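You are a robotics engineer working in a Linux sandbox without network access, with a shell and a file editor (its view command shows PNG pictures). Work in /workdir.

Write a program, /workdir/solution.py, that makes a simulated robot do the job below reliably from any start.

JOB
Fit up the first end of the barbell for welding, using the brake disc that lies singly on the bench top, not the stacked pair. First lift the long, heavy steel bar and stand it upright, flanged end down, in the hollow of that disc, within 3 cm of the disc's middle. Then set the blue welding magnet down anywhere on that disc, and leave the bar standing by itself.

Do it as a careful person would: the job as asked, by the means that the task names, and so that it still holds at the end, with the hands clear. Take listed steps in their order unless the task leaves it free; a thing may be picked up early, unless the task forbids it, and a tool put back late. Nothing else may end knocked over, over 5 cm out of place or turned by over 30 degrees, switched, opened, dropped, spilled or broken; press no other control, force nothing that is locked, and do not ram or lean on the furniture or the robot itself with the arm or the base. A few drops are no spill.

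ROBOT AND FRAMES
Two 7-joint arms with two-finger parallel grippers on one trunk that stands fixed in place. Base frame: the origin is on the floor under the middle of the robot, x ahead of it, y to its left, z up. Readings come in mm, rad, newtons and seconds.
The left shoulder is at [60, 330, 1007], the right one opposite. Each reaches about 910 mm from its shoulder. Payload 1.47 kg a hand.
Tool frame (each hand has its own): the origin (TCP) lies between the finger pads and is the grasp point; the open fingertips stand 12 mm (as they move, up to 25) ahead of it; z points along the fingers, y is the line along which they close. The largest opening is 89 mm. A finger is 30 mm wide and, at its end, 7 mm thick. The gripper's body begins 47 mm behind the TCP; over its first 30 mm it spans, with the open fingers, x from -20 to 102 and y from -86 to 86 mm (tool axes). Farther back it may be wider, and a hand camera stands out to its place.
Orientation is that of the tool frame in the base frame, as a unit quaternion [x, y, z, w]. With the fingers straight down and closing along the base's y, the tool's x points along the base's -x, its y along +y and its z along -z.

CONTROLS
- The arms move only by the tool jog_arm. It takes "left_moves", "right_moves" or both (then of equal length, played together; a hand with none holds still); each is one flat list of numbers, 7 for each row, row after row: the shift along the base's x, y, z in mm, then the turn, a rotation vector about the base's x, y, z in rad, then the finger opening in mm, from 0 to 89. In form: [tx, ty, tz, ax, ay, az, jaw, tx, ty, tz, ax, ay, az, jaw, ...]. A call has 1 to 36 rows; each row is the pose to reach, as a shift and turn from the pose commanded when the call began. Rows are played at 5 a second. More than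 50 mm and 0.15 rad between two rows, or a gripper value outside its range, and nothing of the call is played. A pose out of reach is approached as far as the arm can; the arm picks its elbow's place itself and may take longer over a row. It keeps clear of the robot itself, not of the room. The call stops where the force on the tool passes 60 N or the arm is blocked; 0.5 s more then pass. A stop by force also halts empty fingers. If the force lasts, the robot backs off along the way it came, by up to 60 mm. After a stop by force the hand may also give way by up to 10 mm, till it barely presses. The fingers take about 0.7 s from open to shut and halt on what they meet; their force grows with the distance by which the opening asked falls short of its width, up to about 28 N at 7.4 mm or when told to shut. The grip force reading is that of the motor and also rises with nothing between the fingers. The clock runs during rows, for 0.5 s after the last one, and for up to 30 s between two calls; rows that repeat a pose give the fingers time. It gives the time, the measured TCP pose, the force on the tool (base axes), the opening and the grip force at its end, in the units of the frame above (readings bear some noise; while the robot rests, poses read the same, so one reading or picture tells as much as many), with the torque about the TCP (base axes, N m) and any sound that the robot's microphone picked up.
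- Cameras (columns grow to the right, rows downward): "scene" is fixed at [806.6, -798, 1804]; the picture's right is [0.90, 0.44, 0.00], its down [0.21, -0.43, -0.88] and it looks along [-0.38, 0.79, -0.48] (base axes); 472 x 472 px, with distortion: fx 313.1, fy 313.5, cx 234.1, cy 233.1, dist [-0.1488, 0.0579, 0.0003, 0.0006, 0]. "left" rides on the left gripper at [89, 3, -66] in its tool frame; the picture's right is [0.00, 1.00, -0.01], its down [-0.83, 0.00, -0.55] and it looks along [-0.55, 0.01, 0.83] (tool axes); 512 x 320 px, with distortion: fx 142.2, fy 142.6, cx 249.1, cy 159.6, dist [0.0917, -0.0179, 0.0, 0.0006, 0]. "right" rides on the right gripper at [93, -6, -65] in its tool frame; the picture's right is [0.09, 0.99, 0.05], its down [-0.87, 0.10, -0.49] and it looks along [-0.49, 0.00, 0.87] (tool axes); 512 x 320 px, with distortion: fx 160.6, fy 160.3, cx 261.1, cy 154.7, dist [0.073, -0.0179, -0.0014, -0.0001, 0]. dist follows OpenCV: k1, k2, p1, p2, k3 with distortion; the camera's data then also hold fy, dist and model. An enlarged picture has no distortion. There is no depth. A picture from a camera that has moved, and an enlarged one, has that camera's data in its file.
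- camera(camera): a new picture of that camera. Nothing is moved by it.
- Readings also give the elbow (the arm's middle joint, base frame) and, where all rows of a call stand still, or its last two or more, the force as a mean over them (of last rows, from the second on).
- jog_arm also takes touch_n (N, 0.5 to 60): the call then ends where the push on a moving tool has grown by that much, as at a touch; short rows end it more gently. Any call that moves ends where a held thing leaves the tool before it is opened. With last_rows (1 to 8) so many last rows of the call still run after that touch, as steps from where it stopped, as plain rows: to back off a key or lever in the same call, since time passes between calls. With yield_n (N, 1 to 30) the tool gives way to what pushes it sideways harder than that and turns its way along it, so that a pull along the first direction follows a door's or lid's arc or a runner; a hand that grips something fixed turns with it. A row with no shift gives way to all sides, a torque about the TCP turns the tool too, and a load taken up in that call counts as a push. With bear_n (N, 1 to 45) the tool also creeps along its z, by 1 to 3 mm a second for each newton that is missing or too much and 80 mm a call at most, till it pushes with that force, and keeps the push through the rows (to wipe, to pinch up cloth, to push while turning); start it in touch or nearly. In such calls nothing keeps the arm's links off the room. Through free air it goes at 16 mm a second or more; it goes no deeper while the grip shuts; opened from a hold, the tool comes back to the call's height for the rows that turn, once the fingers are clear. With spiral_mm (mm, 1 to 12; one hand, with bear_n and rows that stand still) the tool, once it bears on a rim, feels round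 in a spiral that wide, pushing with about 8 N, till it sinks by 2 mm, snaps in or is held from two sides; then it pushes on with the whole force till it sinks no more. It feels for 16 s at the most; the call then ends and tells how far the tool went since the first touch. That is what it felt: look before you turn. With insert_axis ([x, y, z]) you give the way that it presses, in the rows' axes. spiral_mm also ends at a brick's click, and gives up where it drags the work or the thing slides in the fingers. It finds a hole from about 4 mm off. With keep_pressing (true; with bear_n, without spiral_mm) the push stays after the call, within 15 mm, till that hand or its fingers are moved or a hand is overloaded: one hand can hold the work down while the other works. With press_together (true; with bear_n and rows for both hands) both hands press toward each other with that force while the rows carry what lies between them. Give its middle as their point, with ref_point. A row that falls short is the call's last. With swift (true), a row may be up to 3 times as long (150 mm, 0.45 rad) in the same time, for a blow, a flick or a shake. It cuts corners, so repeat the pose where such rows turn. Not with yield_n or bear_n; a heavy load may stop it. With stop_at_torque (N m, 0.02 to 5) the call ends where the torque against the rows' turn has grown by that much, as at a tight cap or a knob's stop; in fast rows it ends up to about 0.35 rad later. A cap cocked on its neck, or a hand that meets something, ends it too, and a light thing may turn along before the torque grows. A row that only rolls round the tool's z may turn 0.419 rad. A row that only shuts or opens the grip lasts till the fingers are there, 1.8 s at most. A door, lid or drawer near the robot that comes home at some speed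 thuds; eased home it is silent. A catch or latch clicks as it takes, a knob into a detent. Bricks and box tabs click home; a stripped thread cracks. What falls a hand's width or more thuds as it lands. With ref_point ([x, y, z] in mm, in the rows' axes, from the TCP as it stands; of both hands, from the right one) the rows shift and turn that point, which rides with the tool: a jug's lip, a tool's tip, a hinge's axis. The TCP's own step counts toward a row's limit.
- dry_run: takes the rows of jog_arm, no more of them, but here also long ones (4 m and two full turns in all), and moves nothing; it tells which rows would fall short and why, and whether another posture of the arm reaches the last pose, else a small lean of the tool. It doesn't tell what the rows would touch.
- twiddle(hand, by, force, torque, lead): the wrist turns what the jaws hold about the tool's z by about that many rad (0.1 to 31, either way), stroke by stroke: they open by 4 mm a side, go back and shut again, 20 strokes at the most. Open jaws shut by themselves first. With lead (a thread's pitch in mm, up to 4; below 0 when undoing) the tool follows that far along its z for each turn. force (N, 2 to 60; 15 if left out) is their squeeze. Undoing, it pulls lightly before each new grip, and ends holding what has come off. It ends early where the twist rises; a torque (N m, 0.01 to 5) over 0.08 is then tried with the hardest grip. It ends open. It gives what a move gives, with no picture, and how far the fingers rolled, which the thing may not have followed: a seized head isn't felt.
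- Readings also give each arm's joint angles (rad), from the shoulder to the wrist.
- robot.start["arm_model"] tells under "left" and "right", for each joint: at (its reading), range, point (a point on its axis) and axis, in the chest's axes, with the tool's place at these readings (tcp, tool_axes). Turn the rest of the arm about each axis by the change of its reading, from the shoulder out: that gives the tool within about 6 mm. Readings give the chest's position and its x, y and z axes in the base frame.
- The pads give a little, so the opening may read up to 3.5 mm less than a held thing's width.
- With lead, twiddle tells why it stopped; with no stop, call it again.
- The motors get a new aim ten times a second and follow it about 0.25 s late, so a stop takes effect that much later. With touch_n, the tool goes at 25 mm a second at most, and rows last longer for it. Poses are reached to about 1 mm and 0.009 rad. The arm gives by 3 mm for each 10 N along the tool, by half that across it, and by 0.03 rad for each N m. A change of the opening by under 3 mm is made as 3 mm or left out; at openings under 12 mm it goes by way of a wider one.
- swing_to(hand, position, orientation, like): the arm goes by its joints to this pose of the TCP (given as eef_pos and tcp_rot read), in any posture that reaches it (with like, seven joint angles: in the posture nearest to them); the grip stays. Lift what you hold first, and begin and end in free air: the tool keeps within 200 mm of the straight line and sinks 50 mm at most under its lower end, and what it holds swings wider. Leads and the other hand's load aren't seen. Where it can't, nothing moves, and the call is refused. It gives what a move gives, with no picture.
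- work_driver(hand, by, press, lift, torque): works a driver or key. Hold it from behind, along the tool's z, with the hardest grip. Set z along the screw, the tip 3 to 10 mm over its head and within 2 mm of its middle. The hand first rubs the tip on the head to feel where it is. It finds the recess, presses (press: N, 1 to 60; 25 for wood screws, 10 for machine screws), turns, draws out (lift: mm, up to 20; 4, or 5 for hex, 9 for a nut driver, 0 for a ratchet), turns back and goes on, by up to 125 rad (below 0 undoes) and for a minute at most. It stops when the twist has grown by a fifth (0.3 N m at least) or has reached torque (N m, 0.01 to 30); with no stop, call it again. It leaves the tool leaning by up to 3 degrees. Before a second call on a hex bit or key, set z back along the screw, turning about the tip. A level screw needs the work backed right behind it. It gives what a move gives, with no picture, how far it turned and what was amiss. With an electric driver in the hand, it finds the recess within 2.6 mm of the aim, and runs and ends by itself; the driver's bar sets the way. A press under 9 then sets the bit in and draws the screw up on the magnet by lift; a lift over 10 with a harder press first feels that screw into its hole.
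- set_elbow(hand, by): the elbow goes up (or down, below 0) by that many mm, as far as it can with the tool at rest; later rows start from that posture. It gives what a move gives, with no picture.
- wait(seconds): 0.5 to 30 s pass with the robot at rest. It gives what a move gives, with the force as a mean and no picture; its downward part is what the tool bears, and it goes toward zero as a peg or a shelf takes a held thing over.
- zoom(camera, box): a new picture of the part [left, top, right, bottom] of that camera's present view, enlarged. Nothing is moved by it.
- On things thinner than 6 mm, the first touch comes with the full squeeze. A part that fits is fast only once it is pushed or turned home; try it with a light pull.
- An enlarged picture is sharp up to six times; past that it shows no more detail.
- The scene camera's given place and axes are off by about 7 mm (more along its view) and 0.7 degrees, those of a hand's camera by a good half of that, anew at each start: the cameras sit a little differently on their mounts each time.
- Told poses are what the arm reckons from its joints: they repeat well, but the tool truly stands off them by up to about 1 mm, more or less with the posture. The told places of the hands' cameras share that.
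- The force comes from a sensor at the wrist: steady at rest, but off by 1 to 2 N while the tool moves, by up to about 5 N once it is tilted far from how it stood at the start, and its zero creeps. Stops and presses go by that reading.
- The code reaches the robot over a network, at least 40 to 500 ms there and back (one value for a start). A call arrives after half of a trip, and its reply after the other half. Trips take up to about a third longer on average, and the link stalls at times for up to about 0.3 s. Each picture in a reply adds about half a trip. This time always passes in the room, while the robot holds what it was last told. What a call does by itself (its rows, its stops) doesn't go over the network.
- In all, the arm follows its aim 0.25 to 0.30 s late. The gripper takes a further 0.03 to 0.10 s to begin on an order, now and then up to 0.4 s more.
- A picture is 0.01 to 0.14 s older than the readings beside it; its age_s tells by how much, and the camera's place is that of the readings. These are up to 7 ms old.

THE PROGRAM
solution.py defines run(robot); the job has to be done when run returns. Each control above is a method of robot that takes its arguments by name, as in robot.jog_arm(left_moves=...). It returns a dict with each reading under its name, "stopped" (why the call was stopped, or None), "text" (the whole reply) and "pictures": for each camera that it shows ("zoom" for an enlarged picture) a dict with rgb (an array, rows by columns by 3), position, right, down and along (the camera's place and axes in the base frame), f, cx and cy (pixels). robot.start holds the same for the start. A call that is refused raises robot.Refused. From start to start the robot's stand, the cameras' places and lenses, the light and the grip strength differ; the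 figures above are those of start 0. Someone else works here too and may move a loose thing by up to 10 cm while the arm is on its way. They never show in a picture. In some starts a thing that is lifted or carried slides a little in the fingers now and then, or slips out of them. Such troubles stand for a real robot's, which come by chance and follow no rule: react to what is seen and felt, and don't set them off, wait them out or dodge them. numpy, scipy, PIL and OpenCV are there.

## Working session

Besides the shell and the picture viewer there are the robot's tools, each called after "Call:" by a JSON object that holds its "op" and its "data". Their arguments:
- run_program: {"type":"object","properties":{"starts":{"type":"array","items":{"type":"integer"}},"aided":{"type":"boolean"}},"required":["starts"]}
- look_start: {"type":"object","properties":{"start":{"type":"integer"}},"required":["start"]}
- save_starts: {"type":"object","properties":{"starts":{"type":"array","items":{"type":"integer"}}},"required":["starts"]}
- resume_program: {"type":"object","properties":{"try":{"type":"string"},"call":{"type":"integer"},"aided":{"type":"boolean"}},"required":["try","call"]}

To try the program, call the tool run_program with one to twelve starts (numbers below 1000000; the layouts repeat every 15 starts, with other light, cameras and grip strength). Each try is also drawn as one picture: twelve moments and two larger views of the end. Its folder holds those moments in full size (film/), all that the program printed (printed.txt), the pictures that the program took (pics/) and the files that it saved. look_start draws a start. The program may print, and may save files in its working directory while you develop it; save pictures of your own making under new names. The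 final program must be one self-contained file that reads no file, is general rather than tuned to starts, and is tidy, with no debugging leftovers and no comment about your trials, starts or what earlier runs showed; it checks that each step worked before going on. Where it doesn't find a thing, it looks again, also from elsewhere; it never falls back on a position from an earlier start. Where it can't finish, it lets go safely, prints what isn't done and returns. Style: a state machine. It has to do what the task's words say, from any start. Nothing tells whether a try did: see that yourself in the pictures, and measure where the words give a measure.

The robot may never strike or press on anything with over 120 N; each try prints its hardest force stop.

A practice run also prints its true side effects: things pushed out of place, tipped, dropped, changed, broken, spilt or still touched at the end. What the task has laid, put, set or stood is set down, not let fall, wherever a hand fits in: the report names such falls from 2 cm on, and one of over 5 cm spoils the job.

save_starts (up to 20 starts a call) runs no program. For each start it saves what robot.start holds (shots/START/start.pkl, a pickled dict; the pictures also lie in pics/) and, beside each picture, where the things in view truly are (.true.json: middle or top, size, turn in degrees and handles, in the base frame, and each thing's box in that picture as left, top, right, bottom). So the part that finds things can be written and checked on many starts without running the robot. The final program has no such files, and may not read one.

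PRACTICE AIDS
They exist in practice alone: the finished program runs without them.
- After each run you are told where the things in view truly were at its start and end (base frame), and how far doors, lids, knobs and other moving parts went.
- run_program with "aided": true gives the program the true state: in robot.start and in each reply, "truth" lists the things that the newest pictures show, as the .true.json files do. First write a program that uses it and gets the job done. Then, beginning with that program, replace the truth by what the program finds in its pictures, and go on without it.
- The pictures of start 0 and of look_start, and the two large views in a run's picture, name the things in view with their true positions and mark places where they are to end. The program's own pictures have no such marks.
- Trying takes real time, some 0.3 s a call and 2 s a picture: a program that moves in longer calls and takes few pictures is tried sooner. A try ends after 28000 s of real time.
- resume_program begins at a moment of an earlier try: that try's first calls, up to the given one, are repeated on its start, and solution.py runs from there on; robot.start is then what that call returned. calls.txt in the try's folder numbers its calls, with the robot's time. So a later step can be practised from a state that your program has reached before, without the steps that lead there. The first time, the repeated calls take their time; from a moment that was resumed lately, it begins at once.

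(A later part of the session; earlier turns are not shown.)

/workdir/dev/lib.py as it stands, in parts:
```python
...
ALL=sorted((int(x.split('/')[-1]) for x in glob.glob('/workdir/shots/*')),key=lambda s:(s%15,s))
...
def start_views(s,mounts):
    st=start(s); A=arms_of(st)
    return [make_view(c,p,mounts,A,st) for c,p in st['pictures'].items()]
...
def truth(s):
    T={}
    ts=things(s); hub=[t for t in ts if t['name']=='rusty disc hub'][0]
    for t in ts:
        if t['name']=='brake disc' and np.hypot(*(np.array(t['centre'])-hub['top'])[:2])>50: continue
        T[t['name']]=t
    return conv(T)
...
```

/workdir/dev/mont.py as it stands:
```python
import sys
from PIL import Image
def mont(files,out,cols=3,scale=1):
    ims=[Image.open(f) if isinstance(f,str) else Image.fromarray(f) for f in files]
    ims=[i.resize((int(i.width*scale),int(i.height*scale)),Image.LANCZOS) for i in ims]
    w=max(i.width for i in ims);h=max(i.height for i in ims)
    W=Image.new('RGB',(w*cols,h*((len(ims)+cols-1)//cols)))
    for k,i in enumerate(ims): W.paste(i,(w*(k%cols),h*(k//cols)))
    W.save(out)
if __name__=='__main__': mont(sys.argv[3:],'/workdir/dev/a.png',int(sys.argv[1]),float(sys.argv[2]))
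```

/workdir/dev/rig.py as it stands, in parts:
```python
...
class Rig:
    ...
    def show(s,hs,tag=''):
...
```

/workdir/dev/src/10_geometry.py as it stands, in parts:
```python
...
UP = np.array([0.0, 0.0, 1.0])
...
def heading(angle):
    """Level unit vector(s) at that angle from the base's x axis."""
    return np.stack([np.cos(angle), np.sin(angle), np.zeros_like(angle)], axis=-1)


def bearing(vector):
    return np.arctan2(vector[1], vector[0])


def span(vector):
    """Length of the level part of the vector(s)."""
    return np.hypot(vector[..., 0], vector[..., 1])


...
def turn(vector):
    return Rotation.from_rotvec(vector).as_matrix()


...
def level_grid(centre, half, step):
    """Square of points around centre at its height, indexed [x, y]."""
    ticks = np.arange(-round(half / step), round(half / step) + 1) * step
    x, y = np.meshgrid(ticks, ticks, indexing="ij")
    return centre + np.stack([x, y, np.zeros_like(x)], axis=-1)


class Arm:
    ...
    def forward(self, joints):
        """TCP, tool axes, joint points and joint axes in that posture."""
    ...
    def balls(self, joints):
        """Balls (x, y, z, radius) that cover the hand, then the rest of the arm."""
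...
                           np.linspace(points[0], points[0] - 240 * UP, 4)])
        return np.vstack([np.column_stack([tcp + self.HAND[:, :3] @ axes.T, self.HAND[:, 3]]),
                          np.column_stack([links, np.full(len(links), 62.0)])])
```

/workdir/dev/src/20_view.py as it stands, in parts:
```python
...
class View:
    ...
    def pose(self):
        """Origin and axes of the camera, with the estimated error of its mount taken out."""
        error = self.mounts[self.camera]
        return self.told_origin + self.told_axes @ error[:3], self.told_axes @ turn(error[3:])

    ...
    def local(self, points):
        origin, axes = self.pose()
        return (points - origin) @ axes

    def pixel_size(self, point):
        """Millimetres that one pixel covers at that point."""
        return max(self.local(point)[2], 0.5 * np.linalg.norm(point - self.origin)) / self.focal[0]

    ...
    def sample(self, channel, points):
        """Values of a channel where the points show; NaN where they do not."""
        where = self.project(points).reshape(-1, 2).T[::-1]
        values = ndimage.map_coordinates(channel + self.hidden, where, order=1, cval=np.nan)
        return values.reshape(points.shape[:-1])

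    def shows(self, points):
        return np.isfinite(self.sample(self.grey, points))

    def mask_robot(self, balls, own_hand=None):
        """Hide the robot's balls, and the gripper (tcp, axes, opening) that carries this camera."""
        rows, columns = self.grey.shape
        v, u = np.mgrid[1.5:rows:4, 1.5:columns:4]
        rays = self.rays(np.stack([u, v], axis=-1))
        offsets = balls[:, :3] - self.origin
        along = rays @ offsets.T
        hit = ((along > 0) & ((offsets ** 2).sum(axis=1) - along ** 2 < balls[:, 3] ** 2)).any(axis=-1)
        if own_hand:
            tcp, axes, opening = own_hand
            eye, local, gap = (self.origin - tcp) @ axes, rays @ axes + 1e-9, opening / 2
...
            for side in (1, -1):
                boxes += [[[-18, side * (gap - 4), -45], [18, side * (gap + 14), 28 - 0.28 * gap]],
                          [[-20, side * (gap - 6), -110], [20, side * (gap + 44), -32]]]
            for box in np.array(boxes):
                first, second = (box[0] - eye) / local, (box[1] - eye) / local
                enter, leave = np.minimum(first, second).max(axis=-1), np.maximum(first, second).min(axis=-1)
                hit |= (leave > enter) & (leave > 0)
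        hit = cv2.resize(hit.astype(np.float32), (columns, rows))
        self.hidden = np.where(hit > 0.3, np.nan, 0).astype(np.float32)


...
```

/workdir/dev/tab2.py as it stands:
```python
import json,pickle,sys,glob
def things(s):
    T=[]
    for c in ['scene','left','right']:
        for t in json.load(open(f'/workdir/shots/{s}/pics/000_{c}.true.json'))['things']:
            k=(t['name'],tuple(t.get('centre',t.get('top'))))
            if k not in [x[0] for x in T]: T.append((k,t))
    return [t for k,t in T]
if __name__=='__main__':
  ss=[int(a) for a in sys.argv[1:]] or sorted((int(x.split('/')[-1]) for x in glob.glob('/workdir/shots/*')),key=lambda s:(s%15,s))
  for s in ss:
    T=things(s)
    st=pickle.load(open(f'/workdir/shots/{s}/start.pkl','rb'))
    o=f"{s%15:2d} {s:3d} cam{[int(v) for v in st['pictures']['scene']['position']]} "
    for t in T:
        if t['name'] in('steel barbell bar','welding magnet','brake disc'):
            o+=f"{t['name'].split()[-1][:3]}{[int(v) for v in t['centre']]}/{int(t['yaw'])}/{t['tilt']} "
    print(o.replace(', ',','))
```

View /workdir/dev/a.png

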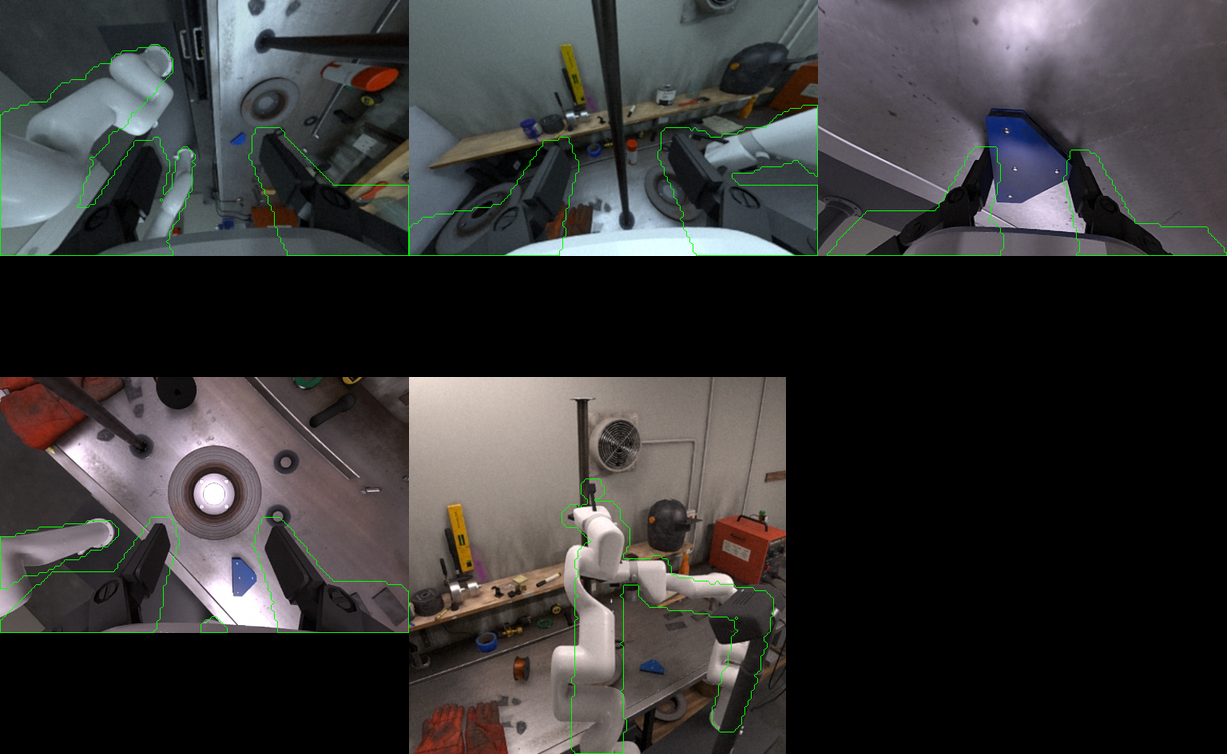

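```bash
cd /workdir/dev/src && python3 - <<'E'
s=open('20_view.py').read()
s=s.replace("[[[-40, -58, -200], [40, 58, -72]]]","[[[-22, -58, -200], [22, 58, -45]]]")
open('20_view.py','w').write(s)
s=open('10_geometry.py').read()
a=s.index("        tcp, axes, points, _ = self.forward(joints)\n        links"); b=s.index("        return np.vstack([np.column_stack([tcp")
s=s[:a]+'''        tcp, axes, points, joint_axes = self.forward(joints)
        bend = points[4] - joint_axes[4] * ((points[4] - points[3]) @ joint_axes[4])
        links = np.vstack([np.linspace(points[4], bend, 7), np.linspace(points[3], points[0], 6),
                           np.linspace(points[0], points[0] - 240 * UP, 4)])
'''+s[b:]
open('10_geometry.py','w').write(s)
E
cat > 30_things.py <<'E'


# ------------------------------------------------------------------ things

class Thing:
    """A thing at one place: a vector of parameters, a prior on it and the sightings of it.

    A kind of thing can `spot` itself in a view near a guess, which gives the parameters that
    explain that view alone; `marks` are the points that stand for such a sighting, and `misfit`
    tells in mm how far the rays to them pass from the thing with other parameters.
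    """

    def __init__(self, guess, doubt):
        self.state = np.array(guess, float)
        self.prior, self.doubt = self.state.copy(), np.array(doubt, float)
        self.spread = self.doubt.copy()
        self.sightings = []

    @property
    def place(self):
        return self.state[:3].copy()

    def uncertainty(self):
        return np.hypot(*self.spread[:2])

    def renewed(self, guess=None, doubt=None):
        """The same thing at another place."""
        fresh = self.state.copy()
        doubt = np.array(self.MOVED if doubt is None else doubt, float)
        if guess is not None:
            fresh = np.where(doubt > 0, guess, fresh)
        return type(self)(fresh, np.where(doubt > 0, doubt, self.spread))

    def sighting(self, view, state, marks):
        blur = np.hypot(self.NOISE[0], self.NOISE[1] * np.array([view.pixel_size(mark) for mark in marks]))
        return Sighting(view, state, view.local(marks), blur)


class Sighting:
    def __init__(self, view, state, local, blur):
        self.view, self.state, self.local, self.blur = view, state, local, blur

    def residuals(self, thing, state):
        origin, axes = self.view.pose()
        return (thing.misfit(state, origin, self.local @ axes.T).T / self.blur).ravel()


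def cut_plane(origin, rays, point, normal=UP):
    return origin + rays * (((point - origin) @ normal) / (rays @ normal))[..., None]


class Magnet(Thing):
    """State: middle of the top face (x, y, z), bearing of the tip, width from the back to the tip."""

    OUTLINE = np.array([[-0.5, -0.76], [-0.12, -0.76], [0.5, -0.13], [0.5, 0.13], [-0.12, 0.76], [-0.5, 0.76]])
    AREA, CENTROID, THICKNESS = 1.13, -0.085, 0.205     # in units of the width
    UNKNOWN = [200, 200, 200, 3, 8]
    MOVED = [200, 200, 0, 3, 0]
    NOISE = (1.5, 0.8)

    @property
    def bottom(self):
        return self.state[2] - self.THICKNESS * self.state[4]

    @classmethod
    def corners(cls, state):
        along, across = heading(state[3]), heading(state[3] + np.pi / 2)
        return state[:3] + state[4] * cls.OUTLINE @ np.array([along, across])

    def misfit(self, state, origin, rays):
        return (cut_plane(origin, rays, state[:3]) - self.corners(state))[:, :2]

    @staticmethod
    def blue_rays(view):
        """Rays to the middles of the blue patches of a view."""
        _, _, stats, middles = cv2.connectedComponentsWithStats((view.blueness > 0.24).astype(np.uint8))
        rays = view.rays(middles[1:][stats[1:, cv2.CC_STAT_AREA] >= 20])
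        return rays[rays[:, 2] < -0.15]

    def spot(self, view, reach=140):
        places = cut_plane(view.origin, self.blue_rays(view), self.place)
        fits = [self._fit(view, place) for place in places if span(place - self.place) < reach]
        error, state = min(fits, key=lambda fit: fit[0], default=(1, None))
        return self.sighting(view, state, self.corners(state)) if error < 0.075 else None

    def _fit(self, view, place):
        """Share of the blue patch at that place that the best outline leaves unexplained, and its state."""
        width, step = self.state[4], 2.0
        grid = level_grid(place, 1.25 * width, step).reshape(-1, 3)
        blue, blueness = view.sample(view.blue, grid), view.sample(view.blueness, grid)
        core = (blueness > 0.24) & (span(grid - place) < 0.5 * width)
        if core.sum() < 150:
            return 1, None
        seen = np.isfinite(blue)
        mask = np.minimum(blue / np.percentile(blue[core], 30), 1.3 * blueness / np.median(blueness[core]))
        grid, mask = grid[seen], np.clip(1.4 * mask[seen] - 0.2, 0, 1)
        softness = 1.5 + 1.5 * view.pixel_size(place)

        def state_of(p):
            return np.array([p[0], p[1], place[2], p[2], p[3]])

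        def difference(p):
            corners = self.corners(state_of(p))
            inward = np.cross(UP, np.roll(corners, -1, axis=0) - corners)
            inward /= np.linalg.norm(inward, axis=1, keepdims=True)
            depth = (grid @ inward.T - (corners * inward).sum(axis=1)).min(axis=1)
            return np.clip(0.5 + depth / softness, 0, 1) - mask

        middle = mask @ grid / mask.sum()
        starts = [np.array([*(middle - self.CENTROID * width * heading(yaw))[:2], yaw, width])
                  for yaw in np.linspace(-np.pi, np.pi, 24, endpoint=False)]
        best = optimize.least_squares(difference, min(starts, key=lambda p: (difference(p) ** 2).sum()),
                                      x_scale=[1, 1, 0.02, 1], max_nfev=25)
        state = state_of(best.x)
        if not 0.75 < state[4] / width < 1.3 or view.shows(self.corners(state)).sum() < 5:
            return 1, None
        return 2 * best.cost * step ** 2 / (self.AREA * state[4] ** 2), state


class Disc(Thing):
    """State: middle of the upper rim (x, y, z), radius, lean of the axis toward x and y."""

    HOLLOW, FLOOR, BORE = 0.575, 0.485, 0.262       # radii, in units of the disc's
    UNKNOWN = [200, 200, 60, 30, 0.002, 0.002]
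    MOVED = [200, 200, 0, 0, 0, 0]
    NOISE = (2.0, 1.0)

    @property
    def radius(self):
        return self.state[3]

    @staticmethod
    def frame(state):
        return turn([-state[5], state[4], 0])

    @classmethod
    def circle(cls, state, share=1.0, count=4, depth=0.0):
        ring = heading(np.arange(count) * 2 * np.pi / count) * state[3]
        return state[:3] + (np.multiply.outer(share, ring) - depth * UP) @ cls.frame(state).T

    def misfit(self, state, origin, rays):
        hits = cut_plane(origin, rays, state[:3], self.frame(state)[:, 2])
        return np.linalg.norm(hits - state[:3], axis=1) - state[3]

    @staticmethod
    def evidence(view, grid, radii):
        """For each radius and grid point, how well edges run round it where a disc has its rims."""
        step = np.linalg.norm(grid[1, 0] - grid[0, 0])
        shade = ndimage.gaussian_filter(view.sample(view.shade, grid), 0.7, truncate=2)
        slope = np.gradient(shade, axis=0) + 1j * np.gradient(shade, axis=1)
        slope = np.nan_to_num(slope) / step
        field = slope ** 2 / (np.abs(slope) ** 2 + 0.008 ** 2)
        maps = []
        for radius in radii:
            offsets = level_grid(np.zeros(3), radius + 10, step)
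            distance = span(offsets)
            outer = np.exp(-0.5 * ((distance - radius) / 3) ** 2)
            inner = np.exp(-0.5 * ((distance - 0.63 * radius) / 5) ** 2)
            kernel = (outer / outer.sum() + inner / inner.sum()) / 2
            kernel = kernel * np.exp(-2j * np.arctan2(offsets[..., 1], offsets[..., 0]))
            maps.append(signal.fftconvolve(field, kernel, mode="same").real)
        return np.array(maps)

    def spot(self, view, reach=140):
        grid = self.place + level_grid(np.zeros(3), reach + 1.2 * self.radius, 2.5) @ self.frame(self.state).T
        slack = 0.02 + min(0.1, 2 * self.spread[3] / self.radius)
        radii = self.radius * np.linspace(1 - slack, 1 + slack, 1 + 2 * round(slack / 0.02))
        score = self.evidence(view, grid, radii) * (span(grid - self.place) < reach)
        size, *cell = np.unravel_index(score.argmax(), score.shape)
        state = np.array([*grid[tuple(cell)], radii[size], *self.state[4:]])
        seen = view.shows(self.circle(state, np.array([0.63, 1.0]), 36)).mean()
        if seen < 0.6 or score.max() < 0.5 * seen:
            return None
        state = self._fit_rim(view, state)
        return self.sighting(view, state, self.circle(state))

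    def _fit_rim(self, view, state):
        reach = 4 + view.pixel_size(state[:3])
        offsets = np.linspace(-reach, reach, 25)
        points = self.circle(state, 1 + offsets / state[3], 90)
        edge = np.abs(np.gradient(ndimage.gaussian_filter(view.sample(view.shade, points), (1.5, 1)), axis=0))
        seen = np.isfinite(edge).all(axis=0)
        edge = np.nan_to_num(edge) * np.exp(-0.5 * (offsets / reach) ** 2)[:, None]
        frame = self.frame(state)
        rim = ((points[edge.argmax(axis=0), np.arange(90)][seen] - state[:3]) @ frame)[:, :2]
        x, y, radius = optimize.least_squares(lambda p: np.linalg.norm(rim - p[:2], axis=1) - p[2],
                                              [0, 0, state[3]], loss="cauchy").x
        return np.array([*(state[:3] + frame @ [x, y, 0]), radius, *state[4:]])

    def hollowness(self, view, depth):
        """How much brighter the floor of the hollow is than its wall; NaN if they don't show."""
        floor = view.sample(view.shade, self.circle(self.state, np.array([0.08, 0.2]), 16, depth))
        wall = view.sample(view.shade, self.circle(self.state, self.HOLLOW, 32))
        return np.median(floor) - np.median(wall)


class Bar(Thing):
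    """State: a point of the axis (x, y and a fixed z), radius, lean toward x and y."""

    UNKNOWN = [200, 200, 1e-3, 2, 0.002, 0.002]
    MOVED = [200, 200, 0, 0, 0, 0]
    LEANING = [200, 200, 0, 0, 0.05, 0.05]
    NOISE = (0.9, 0.6)

    @property
    def radius(self):
        return self.state[3]

    @property
    def lean(self):
        return np.array([*self.state[4:], 0])

    def axis_at(self, z, state=None):
        state = self.state if state is None else state
        return state[:3] + np.multiply.outer(z - state[2], [*state[4:], 1])

    def misfit(self, state, origin, rays):
        normals = np.cross([*state[4:], 1], rays)
        normals /= np.linalg.norm(normals, axis=1, keepdims=True)
        return normals @ (origin - state[:3]) - np.array([-1, -1, 1, 1]) * state[3]

    @staticmethod
    def darkness(view, points, radius):
        """0 to 1 for each point: is it in a dark upright stripe of that radius? NaN if hidden."""
        side = np.cross(UP, points - view.origin)
        side *= radius / (np.linalg.norm(side, axis=-1, keepdims=True) + 1e-9)
        a, b, c, d = view.sample(view.shade, points + np.multiply.outer([-1.5, -0.55, 0.55, 1.5], side))
        return np.clip(np.minimum(a - b, d - c) / 0.3, 0, 1)

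    @classmethod
    def evidence(cls, view, grid, heights, radius, lean=0 * UP):
        """For each grid point, the number of heights that speak for a bar through it, less those against."""
        points = grid[..., None, :] + np.outer(heights - grid[0, 0, 2], UP + lean)
        return np.nansum(cls.darkness(view, points, radius) - 0.4, axis=-1)

    def spot(self, view, ends, reach=140):
        heights = np.linspace(ends[0] + 60, ends[1] - 40, 30)
        grid = level_grid(self.place, reach, 3.0)
        away = span(grid - self.place)
        score = self.evidence(view, grid, heights, self.radius, self.lean) * (1 - 0.25 * np.minimum(away / 40, 1))
        score -= away / 1000
        state = np.array([*grid[np.unravel_index(score.argmax(), score.shape)], *self.state[3:]])

        distance = span(state[:3] - view.origin)
        elevations = np.linspace(*np.arctan2(heights[[0, -1]] - view.origin[2], distance), 160)
        axis = self.axis_at(view.origin[2] + distance * np.tan(elevations), state)
        dark = self.darkness(view, axis, self.radius)
        if score.max() < 1.2 or np.isfinite(dark).sum() < 25 or np.nanmean(dark) < 0.5:
            return None
        return self._fit_edges(view, state, axis[np.isfinite(dark)])

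    def _fit_edges(self, view, state, axis):
        side = heading(bearing(state[:3] - view.origin) + np.pi / 2)
        offsets = np.linspace(-0.4, 2.4, 113) * self.radius
        ends = axis[[0, -1]]
        share = (axis[:, 2] - ends[0, 2]) / (ends[1, 2] - ends[0, 2])
        blend = np.column_stack([1 - share, share])
        pixel = np.array([view.pixel_size(point) for point in axis])
        edges = []
        for sign in (-1, 1):
            grey = view.sample(view.grey, axis[:, None] + sign * np.outer(offsets, side))
            grey = ndimage.gaussian_filter1d(grey, 1.5, axis=1)
            rise = np.nan_to_num(np.gradient(grey, axis=1) / (np.nanmean(grey, axis=1, keepdims=True) + 12))
            rise = np.maximum(rise, 0)
            rise /= rise.max(axis=1, keepdims=True) + 0.02
            lines = np.array(list(itertools.product(range(16, 97, 2), repeat=2)))
            columns = np.rint(lines @ blend.T).astype(int)
            line = offsets[columns[rise[np.arange(len(axis)), columns].sum(axis=1).argmax()]]
            rise *= np.abs(offsets - line[:, None]) < (1 + pixel)[:, None]
            found, weight = offsets[rise.argmax(axis=1)], rise.max(axis=1) / (0.5 + pixel)
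            edges.append(sign * np.linalg.lstsq(blend * weight[:, None], found * weight, rcond=None)[0])
        if np.abs((edges[1] - edges[0]) / (2 * self.radius) - 1).max() > 0.45:
            return None
        return self.sighting(view, state, np.vstack([ends + np.outer(edge, side) for edge in edges]))
E
cat > 40_world.py <<'E'


# ------------------------------------------------------------------ the world as seen

class World:
    """Where the things are and how the cameras sit on their mounts, fitted to all sightings together."""

    MOUNT_DOUBT = {"left": [3, 3, 4, 0.006, 0.006, 0.006], "right": [3, 3, 4, 0.006, 0.006, 0.006],
                   "scene": [6, 6, 9, 0.011, 0.011, 0.011]}
    SURPRISE = 14       # growth of the fit's cost from which a sighting contradicts the earlier ones

    def __init__(self):
        self.mounts = {camera: np.zeros(6) for camera in self.MOUNT_DOUBT}
        self.magnet = self.disc = self.bar = None
        self.former = []            # things at places that they have left; they still calibrate the cameras
        self.gauge = None           # the magnet as first found, which gives the height of the bench
        self.bar_length = 800.0
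        self.cost = 0.0

    @property
    def bench(self):
        return self.gauge.bottom

    def adjust(self, *extra):
        """Fit things and mounts; the growth of the cost since the last fit."""
        things = [thing for thing in (self.magnet, self.disc, self.bar, *self.former, *extra) if thing]
        cuts = np.cumsum([6] * len(self.mounts) + [len(thing.state) for thing in things])[:-1]
        prior = np.concatenate([np.zeros(6 * len(self.mounts))] + [thing.prior for thing in things])
        doubt = np.concatenate([*self.MOUNT_DOUBT.values()] + [thing.doubt for thing in things])
        now = np.concatenate([*self.mounts.values()] + [thing.state for thing in things])

        def residuals(scaled):
            parts = np.split(prior + scaled * doubt, cuts)
            self.mounts.update(zip(self.MOUNT_DOUBT, parts))
            for thing, state in zip(things, parts[len(self.mounts):]):
                thing.state = state
            return np.concatenate([scaled] + [sighting.residuals(thing, thing.state)
                                              for thing in things for sighting in thing.sightings])

        fit = optimize.least_squares(residuals, (now - prior) / doubt, method="lm", ftol=1e-3)
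        residuals(fit.x)
        spread = np.sqrt(np.diag(np.linalg.inv(fit.jac.T @ fit.jac))) * doubt
        for thing, part in zip(things, np.split(spread, cuts)[len(self.mounts):]):
            thing.spread = part
        growth, self.cost = fit.cost - self.cost, fit.cost
        return growth

    def spot(self, thing, view, reach=140):
        if isinstance(thing, Bar):
            return thing.spot(view, (self.bench, self.bench + self.bar_length), reach)
        return thing.spot(view, reach)

    def observe(self, name, view, reach=140):
        """Look for a known thing in a new view: "seen" where it was, "moved", or None."""
        thing = getattr(self, name)
        sighting = self.spot(thing, view, reach)
        if sighting is None:
            return None
        thing.sightings.append(sighting)
        if self.adjust() < self.SURPRISE:
            return "seen"
        thing.sightings.pop()
        self.adjust()
        self.relocate(name, sighting.state).sightings.append(sighting)
        self.adjust()
        return "moved"

    def relocate(self, name, guess, doubt=None):
        old = getattr(self, name)
        if len(old.sightings) > 1:
            self.former.append(old)
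        setattr(self, name, old.renewed(guess, doubt))
        self.adjust()
        return getattr(self, name)

    def _confirm(self, thing, views, reach):
        """Gather sightings of a candidate; true if views from different places agree on it."""
        for _ in range(2):
            thing.sightings = [s for s in (self.spot(thing, view, reach) for view in views) if s]
            while len(thing.sightings) > 1:
                self.adjust(thing)
                costs = [(sighting.residuals(thing, thing.state) ** 2).sum() / 2 for sighting in thing.sightings]
                if max(costs) < self.SURPRISE / 2:
                    break
                thing.sightings.pop(int(np.argmax(costs)))
        self.adjust()
        return len(thing.sightings) > 1 and thing.uncertainty() < 20

    def find_magnet(self, views):
        rays = [(view.origin, ray) for view in views for ray in Magnet.blue_rays(view)]
        places = []
        for (a, u), (b, v) in itertools.combinations(rays, 2):
            if np.linalg.norm(a - b) > 100 and abs(u @ v) < 0.99:
                s, t = np.linalg.lstsq(np.column_stack([u, -v]), b - a, rcond=None)[0]
                place, gap = (a + s * u + b + t * v) / 2, np.linalg.norm(a + s * u - b - t * v)
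                if gap < 10 + 0.02 * (s + t) and 600 < place[2] < 1200 and span(place) < 1100:
                    places.append((gap, place))
        tried, found = [], []
        for _, place in sorted(places, key=lambda entry: entry[0]):
            if all(np.linalg.norm(place - other) > 50 for other in tried):
                tried.append(place)
                magnet = Magnet([*place, 0, 67], Magnet.UNKNOWN)
                first = next((s for s in (magnet.spot(view, 60) for view in views) if s), None)
                if first:
                    magnet = Magnet([*place, first.state[3], 67], Magnet.UNKNOWN)
                    if self._confirm(magnet, views, 60):
                        found.append(magnet)
        self.magnet = max(found, key=lambda magnet: len(magnet.sightings), default=None)
        self.gauge = self.gauge or self.magnet
        self.adjust()

    def _peaks(self, grid, maps, views, count):
        """The places that the views' evidence maps favour most, allowing for the cameras' errors."""
        step = grid[1, 0, 0] - grid[0, 0, 0]
        total = sum(ndimage.maximum_filter(values, 1 + 2 * round((24 if view.camera == "scene" else 10) / step))
                    for values, view in zip(maps, views))
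        total = ndimage.gaussian_filter(total, 1.0)
        for _ in range(count):
            place = grid[np.unravel_index(total.argmax(), total.shape)]
            total[span(grid - place) < 80] = -np.inf
            yield place

    def find_disc(self, views):
        """The disc that lies on the bench by itself with its hollow up."""
        grid = level_grid(np.array([500, 100, self.bench + 45]), 1000, 4.0)[110:-100]
        maps = [Disc.evidence(view, grid, np.arange(104, 150, 5)).max(axis=0) for view in views]
        for place in self._peaks(grid, maps, views, 4):
            disc = Disc([*place, 126, 0, 0], Disc.UNKNOWN)
            if self._confirm(disc, views, 45):
                height = disc.place[2] - self.bench
                hollowness = [disc.hollowness(sighting.view, 0.5 * height) for sighting in disc.sightings]
                if 0.2 < height / disc.radius < 0.48 and max(np.nan_to_num(hollowness)) > 0.25:
                    self.disc = disc
                    break
        self.adjust()

    def find_bar(self, views):
        grid = level_grid(np.array([500, 100, self.bench + 450]), 900, 6.0)[80:-70]
        heights = self.bench + np.linspace(50, 780, 18)
        maps = [Bar.evidence(view, grid, heights, 15) for view in views]
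        for place in self._peaks(grid, maps, views, 3):
            bar = Bar([*place, 15, 0, 0], Bar.UNKNOWN)
            if self._confirm(bar, views, 40):
                self.bar = bar
                break
        self.adjust()

    def find_all(self, views):
        """Search the views for what has not been found yet; the names of what is still missing."""
        if not self.magnet:
            self.find_magnet(views)
        if self.gauge and not self.bar:
            self.find_bar(views)
        if self.gauge and not self.disc:
            self.find_disc(views)
        return [name for name in ("bar", "disc", "magnet") if not getattr(self, name)]
E
cd /workdir; cat > dev/t_start.py <<'E'
import os; os.environ['OMP_NUM_THREADS']='1'; os.environ['OPENBLAS_NUM_THREADS']='1'
import sys; sys.path.insert(0,'/workdir/dev')
from lib import *
def f(v): return ' '.join(f'{x:.0f}' for x in v)
def one(s):
    w=World(); V=start_views(s,w.mounts); T=truth(s); t=time.time()
    miss=w.find_all(V); o=f'{s%15:2d} {s:3d} {time.time()-t:.0f}s '
    c=lambda th:''.join(x.view.camera[0] for x in th.sightings)
    if w.magnet: o+=f"| mag {c(w.magnet)} {f((w.magnet.state-T['magnet'])*[1,1,1,57.3,1])} "
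    if w.bar: o+=f"| bar {c(w.bar)} {f(w.bar.state[:2]-T['bar'][:2])} r{w.bar.radius:.1f} "
    if w.disc: o+=f"| disc {c(w.disc)} {f(w.disc.state[:4]-T['disc'])} "
    return o+(' MISSING '+str(miss) if miss else '')
if __name__=='__main__':
    from multiprocessing import Pool
    for o in Pool(2).imap(one,[int(a) for a in sys.argv[1:]] or ALL): print(o)
E
python3 dev/t_start.py
```

```text
 0   0 3s | mag srl 2 -3 7 1 1 | bar sl -4 5 r13.2 | disc sr -1 -4 7 -2 
 0  15 3s | mag rl 3 0 -14 1 1 | bar srl -3 4 r13.3 | disc srl -2 6 -12 -0 
 0  30 3s | mag srl -1 -2 -0 1 2 | bar sl -4 -0 r13.2 | disc sr -5 0 -1 -1 
 1   1 2s | mag sr 4 0 -12 0 2 | bar sl 3 -2 r14.8 | disc srl 5 -4 -5 -0 
 1  16 2s | mag srl -2 1 -2 1 1 | bar sl -5 2 r15.1 | disc srl -4 3 -5 -3 
 1  31 1s  MISSING ['bar', 'disc', 'magnet']
 2   2 1s  MISSING ['bar', 'disc', 'magnet']
 2  17 3s | mag rl -4 -4 -8 1 0 | bar sr -3 -5 r13.1 | disc srl -2 -5 -11 -0 
 2  32 2s | mag rl -2 -2 6 1 -0 | disc srl -2 -2 4 -2  MISSING ['bar']
 3   3 2s | mag rl 2 -1 -3 0 1 | bar srl 5 2 r13.7 | disc sr 2 -2 -5 -1 
 3  18 3s | mag srl -2 -1 7 0 0 | bar sl 6 -5 r13.5 | disc srl -3 -1 5 -3 
 3  33 2s | mag srl -0 -0 -4 1 1 | bar sl -1 -1 r13.2 | disc srl -1 1 -5 -1 
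 4   4 2s | mag srl -1 -5 2 -1 1 | bar sl 1 -3 r13.1 | disc srl 1 -4 -2 -2 
 4  19 2s | mag srl -5 -3 1 -0 1 | disc srl -7 -3 -2 -2  MISSING ['bar']
 5   5 2s | mag sr -0 -4 -7 1 1 | disc sl -0 -6 -4 -0  MISSING ['bar']
 5  20 2s | mag srl -1 -1 1 0 1 | disc sl 1 -4 -0 2  MISSING ['bar']
 6   6 2s | mag srl -6 -3 -3 0 0 | bar sl -12 -3 r14.0 | disc sr -9 -17 -26 -2 
 6  21 2s | mag srl -2 -3 -3 0 1 | bar sl 3 -1 r14.3 | disc sr 1 -5 -33 2 
 6  36 2s | mag srl -6 -2 3 0 0 | bar sl -9 1 r14.4 | disc sr -9 -21 -15 -4 
 6  51 3s | mag rl 0 -0 3 0 1 | bar sl 5 -5 r14.4  MISSING ['disc']
 6  66 2s | mag srl 9 -1 -15 0 2 | bar sl 8 7 r14.3 | disc sr 4 -8 -31 5 
 7   7 3s | mag srl -5 -2 -1 -0 2 | bar srl -2 -4 r13.4 | disc srl -4 -2 -2 -0 
 7  22 2s | mag srl 5 -10 -12 -1 3 | bar sr 7 -4 r13.5 | disc srl 8 -9 -12 2 
 8   8 2s | mag srl 2 -9 -27 0 3 | bar srl 1 1 r14.2 | disc srl 6 -2 -32 5 
 8  23 2s | mag srl -4 -3 -2 1 2 | bar sr -3 -4 r14.2 | disc srl -1 1 -11 -2 
 9   9 2s | mag sr 0 2 -6 0 1 | bar sl -4 3 r13.5 | disc srl -0 2 -6 -1 
 9  24 2s | mag rl -2 -5 -3 -0 0 | bar sl 1 -2 r14.1 | disc srl 1 -5 -7 -1 
10  10 2s | mag srl 2 -6 -9 -0 2 | bar srl 0 -4 r13.4 | disc srl 3 -4 -12 2 
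10  25 2s | mag srl 4 -3 -8 0 1 | disc srl 4 -3 -13 2  MISSING ['bar']
11  11 2s | mag srl 1 -6 -4 1 1 | bar sl -0 1 r14.2 | disc srl 3 -5 -10 -1 
11  26 3s | mag srl -3 -0 -2 0 1 | bar sl 4 -1 r14.8 | disc srl -4 1 -6 -2 
12  12 0s  MISSING ['bar', 'disc', 'magnet']
12  27 2s | mag sr 2 2 -8 1 2 | disc sl 0 -0 -4 -1  MISSING ['bar']
12  42 2s | mag srl -1 -6 -0 1 0 | disc sl -2 -5 -2 -1  MISSING ['bar']
13  13 2s | mag srl 4 -4 -13 0 3 | bar srl 2 3 r13.4 | disc srl 3 -0 -14 3 
13  28 2s | mag srl -2 5 3 1 0 | bar srl -7 5 r13.0 | disc srl -7 6 -4 0 
14  14 2s | mag sl 5 1 -12 1 2 | disc sl 2 5 -10 0  MISSING ['bar']
14  29 3s | mag sl -4 -2 -1 1 1  MISSING ['bar', 'disc']
14  44 3s | mag sl 7 -3 -6 0 1  MISSING ['bar', 'disc']
14  59 2s | mag sl 4 -4 -7 0 1 | disc sl 7 -2 -9 1  MISSING ['bar']
```

```bash
cd /workdir; ls . dev dev/src runs; cat dev/src/10_geometry.py dev/src/20_view.py
```

```text
.:
dev
pics
runs
shots
solution.py
start0

dev:
a.png
base.py
e1.py
e2.py
e3.py
e4.py
e5.py
kin.py
lg.sh
lib.py
m0.png
m1.png
mont.py
pm.py
rig.py
src
t_start.py
tab.py
tab2.py

dev/src:
10_geometry.py
20_view.py
30_things.py
40_world.py

runs:
002_start6
003_start14
005_start0
006_start0
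006_start12
006_start14
007_start0
007_start29
007_start44
007_start7
008_start0
008_start11
008_start13
009_start0
009_start11
009_start13
010_start12
010_start14
010_start16
010_start28
010_start29
010_start5
import itertools

import cv2
import numpy as np
from scipy import ndimage, optimize, signal
from scipy.spatial.transform import Rotation

HANDS = ("left", "right")
UP = np.array([0.0, 0.0, 1.0])
DOWNWARD = np.pi / 2        # pitch of a tool whose fingers point straight down
OPEN = 89.0                 # widest finger opening


# ------------------------------------------------------------------ geometry

def heading(angle):
    """Level unit vector(s) at that angle from the base's x axis."""
    return np.stack([np.cos(angle), np.sin(angle), np.zeros_like(angle)], axis=-1)


def bearing(vector):
    return np.arctan2(vector[1], vector[0])


def span(vector):
    """Length of the level part of the vector(s)."""
    return np.hypot(vector[..., 0], vector[..., 1])


def at_height(point, z):
    return np.array([point[0], point[1], z], float)


def wrap(angle):
    return (angle + np.pi) % (2 * np.pi) - np.pi


def turn(vector):
    return Rotation.from_rotvec(vector).as_matrix()


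def turn_between(start, end):
    return Rotation.from_matrix(end @ start.T).as_rotvec()


def tool_axes(yaw, pitch):
    """Tool axes with the fingers toward yaw, dipped by pitch, and the camera on top."""
    z = heading(yaw) * np.cos(pitch) - UP * np.sin(pitch)
    x = heading(yaw) * np.sin(pitch) + UP * np.cos(pitch)
    return np.column_stack([x, np.cross(z, x), z])


def level_grid(centre, half, step):
    """Square of points around centre at its height, indexed [x, y]."""
    ticks = np.arange(-round(half / step), round(half / step) + 1) * step
    x, y = np.meshgrid(ticks, ticks, indexing="ij")
    return centre + np.stack([x, y, np.zeros_like(x)], axis=-1)


class Arm:
    """Kinematics and rough shape of one arm."""

    # Balls (x, y, z, radius) in the tool frame that cover the hand and the wrist.
    HAND = np.array([[0, 45, -5, 22], [0, -45, -5, 22], [0, 55, -55, 35], [0, -55, -55, 35],
                     [85, 0, -72, 32], [0, 0, -105, 55], [0, 0, -170, 48], [0, 0, -245, 52]], float)

    def __init__(self, model, chest):
        self.zero = np.array(model["at"])
        self.limits = np.array(model["range"])
        self.points = np.array(model["point"]) + chest
        self.axes = np.array(model["axis"])
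        self.axes /= np.linalg.norm(self.axes, axis=1, keepdims=True)
        self.tcp = np.array(model["tcp"]) + chest
        self.tool = Rotation.from_matrix(np.array(model["tool_axes"]).T).as_matrix()
        self.shoulder = self.points[0]

    def forward(self, joints):
        """TCP, tool axes, joint points and joint axes in that posture."""
        rot, shift, points, axes = np.eye(3), np.zeros(3), [], []
        turns = turn(self.axes * (joints - self.zero)[:, None])
        for point, axis, own in zip(self.points, self.axes, turns):
            points.append(rot @ point + shift)
            axes.append(rot @ axis)
            rot = rot @ own
            shift = points[-1] - rot @ point
        return rot @ self.tcp + shift, rot @ self.tool, np.array(points), np.array(axes)

    def balls(self, joints):
        """Balls (x, y, z, radius) that cover the hand, then the rest of the arm."""
        tcp, axes, points, joint_axes = self.forward(joints)
        bend = points[4] - joint_axes[4] * ((points[4] - points[3]) @ joint_axes[4])
        links = np.vstack([np.linspace(points[4], bend, 7), np.linspace(points[3], points[0], 6),
                           np.linspace(points[0], points[0] - 240 * UP, 4)])
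        return np.vstack([np.column_stack([tcp + self.HAND[:, :3] @ axes.T, self.HAND[:, 3]]),
                          np.column_stack([links, np.full(len(links), 62.0)])])


# ------------------------------------------------------------------ pictures

class View:
    """One picture, with its camera model and a mask of what the robot itself hides."""

    def __init__(self, camera, picture, mounts):
        self.camera, self.mounts = camera, mounts
        self.told_origin = np.array(picture["position"], float)
        self.told_axes = np.column_stack([picture["right"], picture["down"], picture["along"]])
        self.focal = np.array([picture["f"], picture.get("fy", picture["f"])])
        self.centre = np.array([picture["cx"], picture["cy"]])
        dist = picture.get("dist")
        self.dist = np.zeros(5) if dist is None else np.array(dist, float)
        rgb = cv2.GaussianBlur(np.asarray(picture["rgb"], np.float32), (0, 0), 0.6)
        self.grey = rgb.mean(axis=2)
        self.shade = np.log(self.grey + 12)
        red, green, blue = np.moveaxis((rgb + 4) / np.median((rgb + 4) / (self.grey[..., None] + 4), axis=(0, 1)), 2, 0)
        self.blue = blue - np.maximum(red, 0.5 * (red + green))
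        self.blueness = self.blue / (blue + 20)
        self.hidden = np.zeros(self.grey.shape, np.float32)

        radii = np.linspace(0, 2.6, 261)
        bent = radii * self._bulge(radii ** 2)
        self.widest = radii[np.argmax(bent)]
        self.unbend = bent[radii <= self.widest], radii[radii <= self.widest]

    def _bulge(self, r2):
        return 1 + r2 * (self.dist[0] + r2 * (self.dist[1] + r2 * self.dist[4]))

    def pose(self):
        """Origin and axes of the camera, with the estimated error of its mount taken out."""
        error = self.mounts[self.camera]
        return self.told_origin + self.told_axes @ error[:3], self.told_axes @ turn(error[3:])

    @property
    def origin(self):
        return self.pose()[0]

    def local(self, points):
        origin, axes = self.pose()
        return (points - origin) @ axes

    def pixel_size(self, point):
        """Millimetres that one pixel covers at that point."""
        return max(self.local(point)[2], 0.5 * np.linalg.norm(point - self.origin)) / self.focal[0]

    def project(self, points):
        """Pixels of the points; far off the picture for those that the lens cannot show."""
        local = self.local(points)
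        depth = np.maximum(local[..., 2], 1e-3)
        x, y = np.clip(local[..., 0] / depth, -9, 9), np.clip(local[..., 1] / depth, -9, 9)
        r2, (p1, p2) = x * x + y * y, self.dist[2:4]
        bulge = self._bulge(r2)
        bent = np.stack([x * bulge + 2 * p1 * x * y + p2 * (r2 + 2 * x * x),
                         y * bulge + 2 * p2 * x * y + p1 * (r2 + 2 * y * y)], axis=-1)
        return np.where((r2 < self.widest ** 2)[..., None], bent * self.focal + self.centre, -1e4)

    def rays(self, pixels):
        """Unit directions in the base frame through the pixels."""
        bent = (pixels - self.centre) / self.focal
        radius = np.linalg.norm(bent, axis=-1, keepdims=True) + 1e-9
        local = np.concatenate([bent * np.interp(radius, *self.unbend) / radius, np.ones_like(radius)], axis=-1)
        return (local / np.linalg.norm(local, axis=-1, keepdims=True)) @ self.pose()[1].T

    def sample(self, channel, points):
        """Values of a channel where the points show; NaN where they do not."""
        where = self.project(points).reshape(-1, 2).T[::-1]
        values = ndimage.map_coordinates(channel + self.hidden, where, order=1, cval=np.nan)
        return values.reshape(points.shape[:-1])

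    def shows(self, points):
        return np.isfinite(self.sample(self.grey, points))

    def mask_robot(self, balls, own_hand=None):
        """Hide the robot's balls, and the gripper (tcp, axes, opening) that carries this camera."""
        rows, columns = self.grey.shape
        v, u = np.mgrid[1.5:rows:4, 1.5:columns:4]
        rays = self.rays(np.stack([u, v], axis=-1))
        offsets = balls[:, :3] - self.origin
        along = rays @ offsets.T
        hit = ((along > 0) & ((offsets ** 2).sum(axis=1) - along ** 2 < balls[:, 3] ** 2)).any(axis=-1)
        if own_hand:
            tcp, axes, opening = own_hand
            eye, local, gap = (self.origin - tcp) @ axes, rays @ axes + 1e-9, opening / 2
            boxes = [[[-22, -58, -200], [22, 58, -45]]]
            for side in (1, -1):
                boxes += [[[-18, side * (gap - 4), -45], [18, side * (gap + 14), 28 - 0.28 * gap]],
                          [[-20, side * (gap - 6), -110], [20, side * (gap + 44), -32]]]
            for box in np.array(boxes):
                first, second = (box[0] - eye) / local, (box[1] - eye) / local
                enter, leave = np.minimum(first, second).max(axis=-1), np.maximum(first, second).min(axis=-1)
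                hit |= (leave > enter) & (leave > 0)
        hit = cv2.resize(hit.astype(np.float32), (columns, rows))
        self.hidden = np.where(hit > 0.3, np.nan, 0).astype(np.float32)


def make_view(camera, picture, mounts, arms, readings):
    view = View(camera, picture, mounts)
    balls, own_hand = [], None
    for hand, arm in arms.items():
        cover = arm.balls(np.array(readings[hand + "_joint angles"]))
        if hand == camera:
            cover = cover[len(Arm.HAND):]
            own_hand = (np.array(readings[hand + "_eef_pos"]),
                        Rotation.from_quat(readings[hand + "_tcp_rot"]).as_matrix(), readings[hand + "_width"])
        balls.append(cover)
    view.mask_robot(np.vstack(balls), own_hand)
    return view
```

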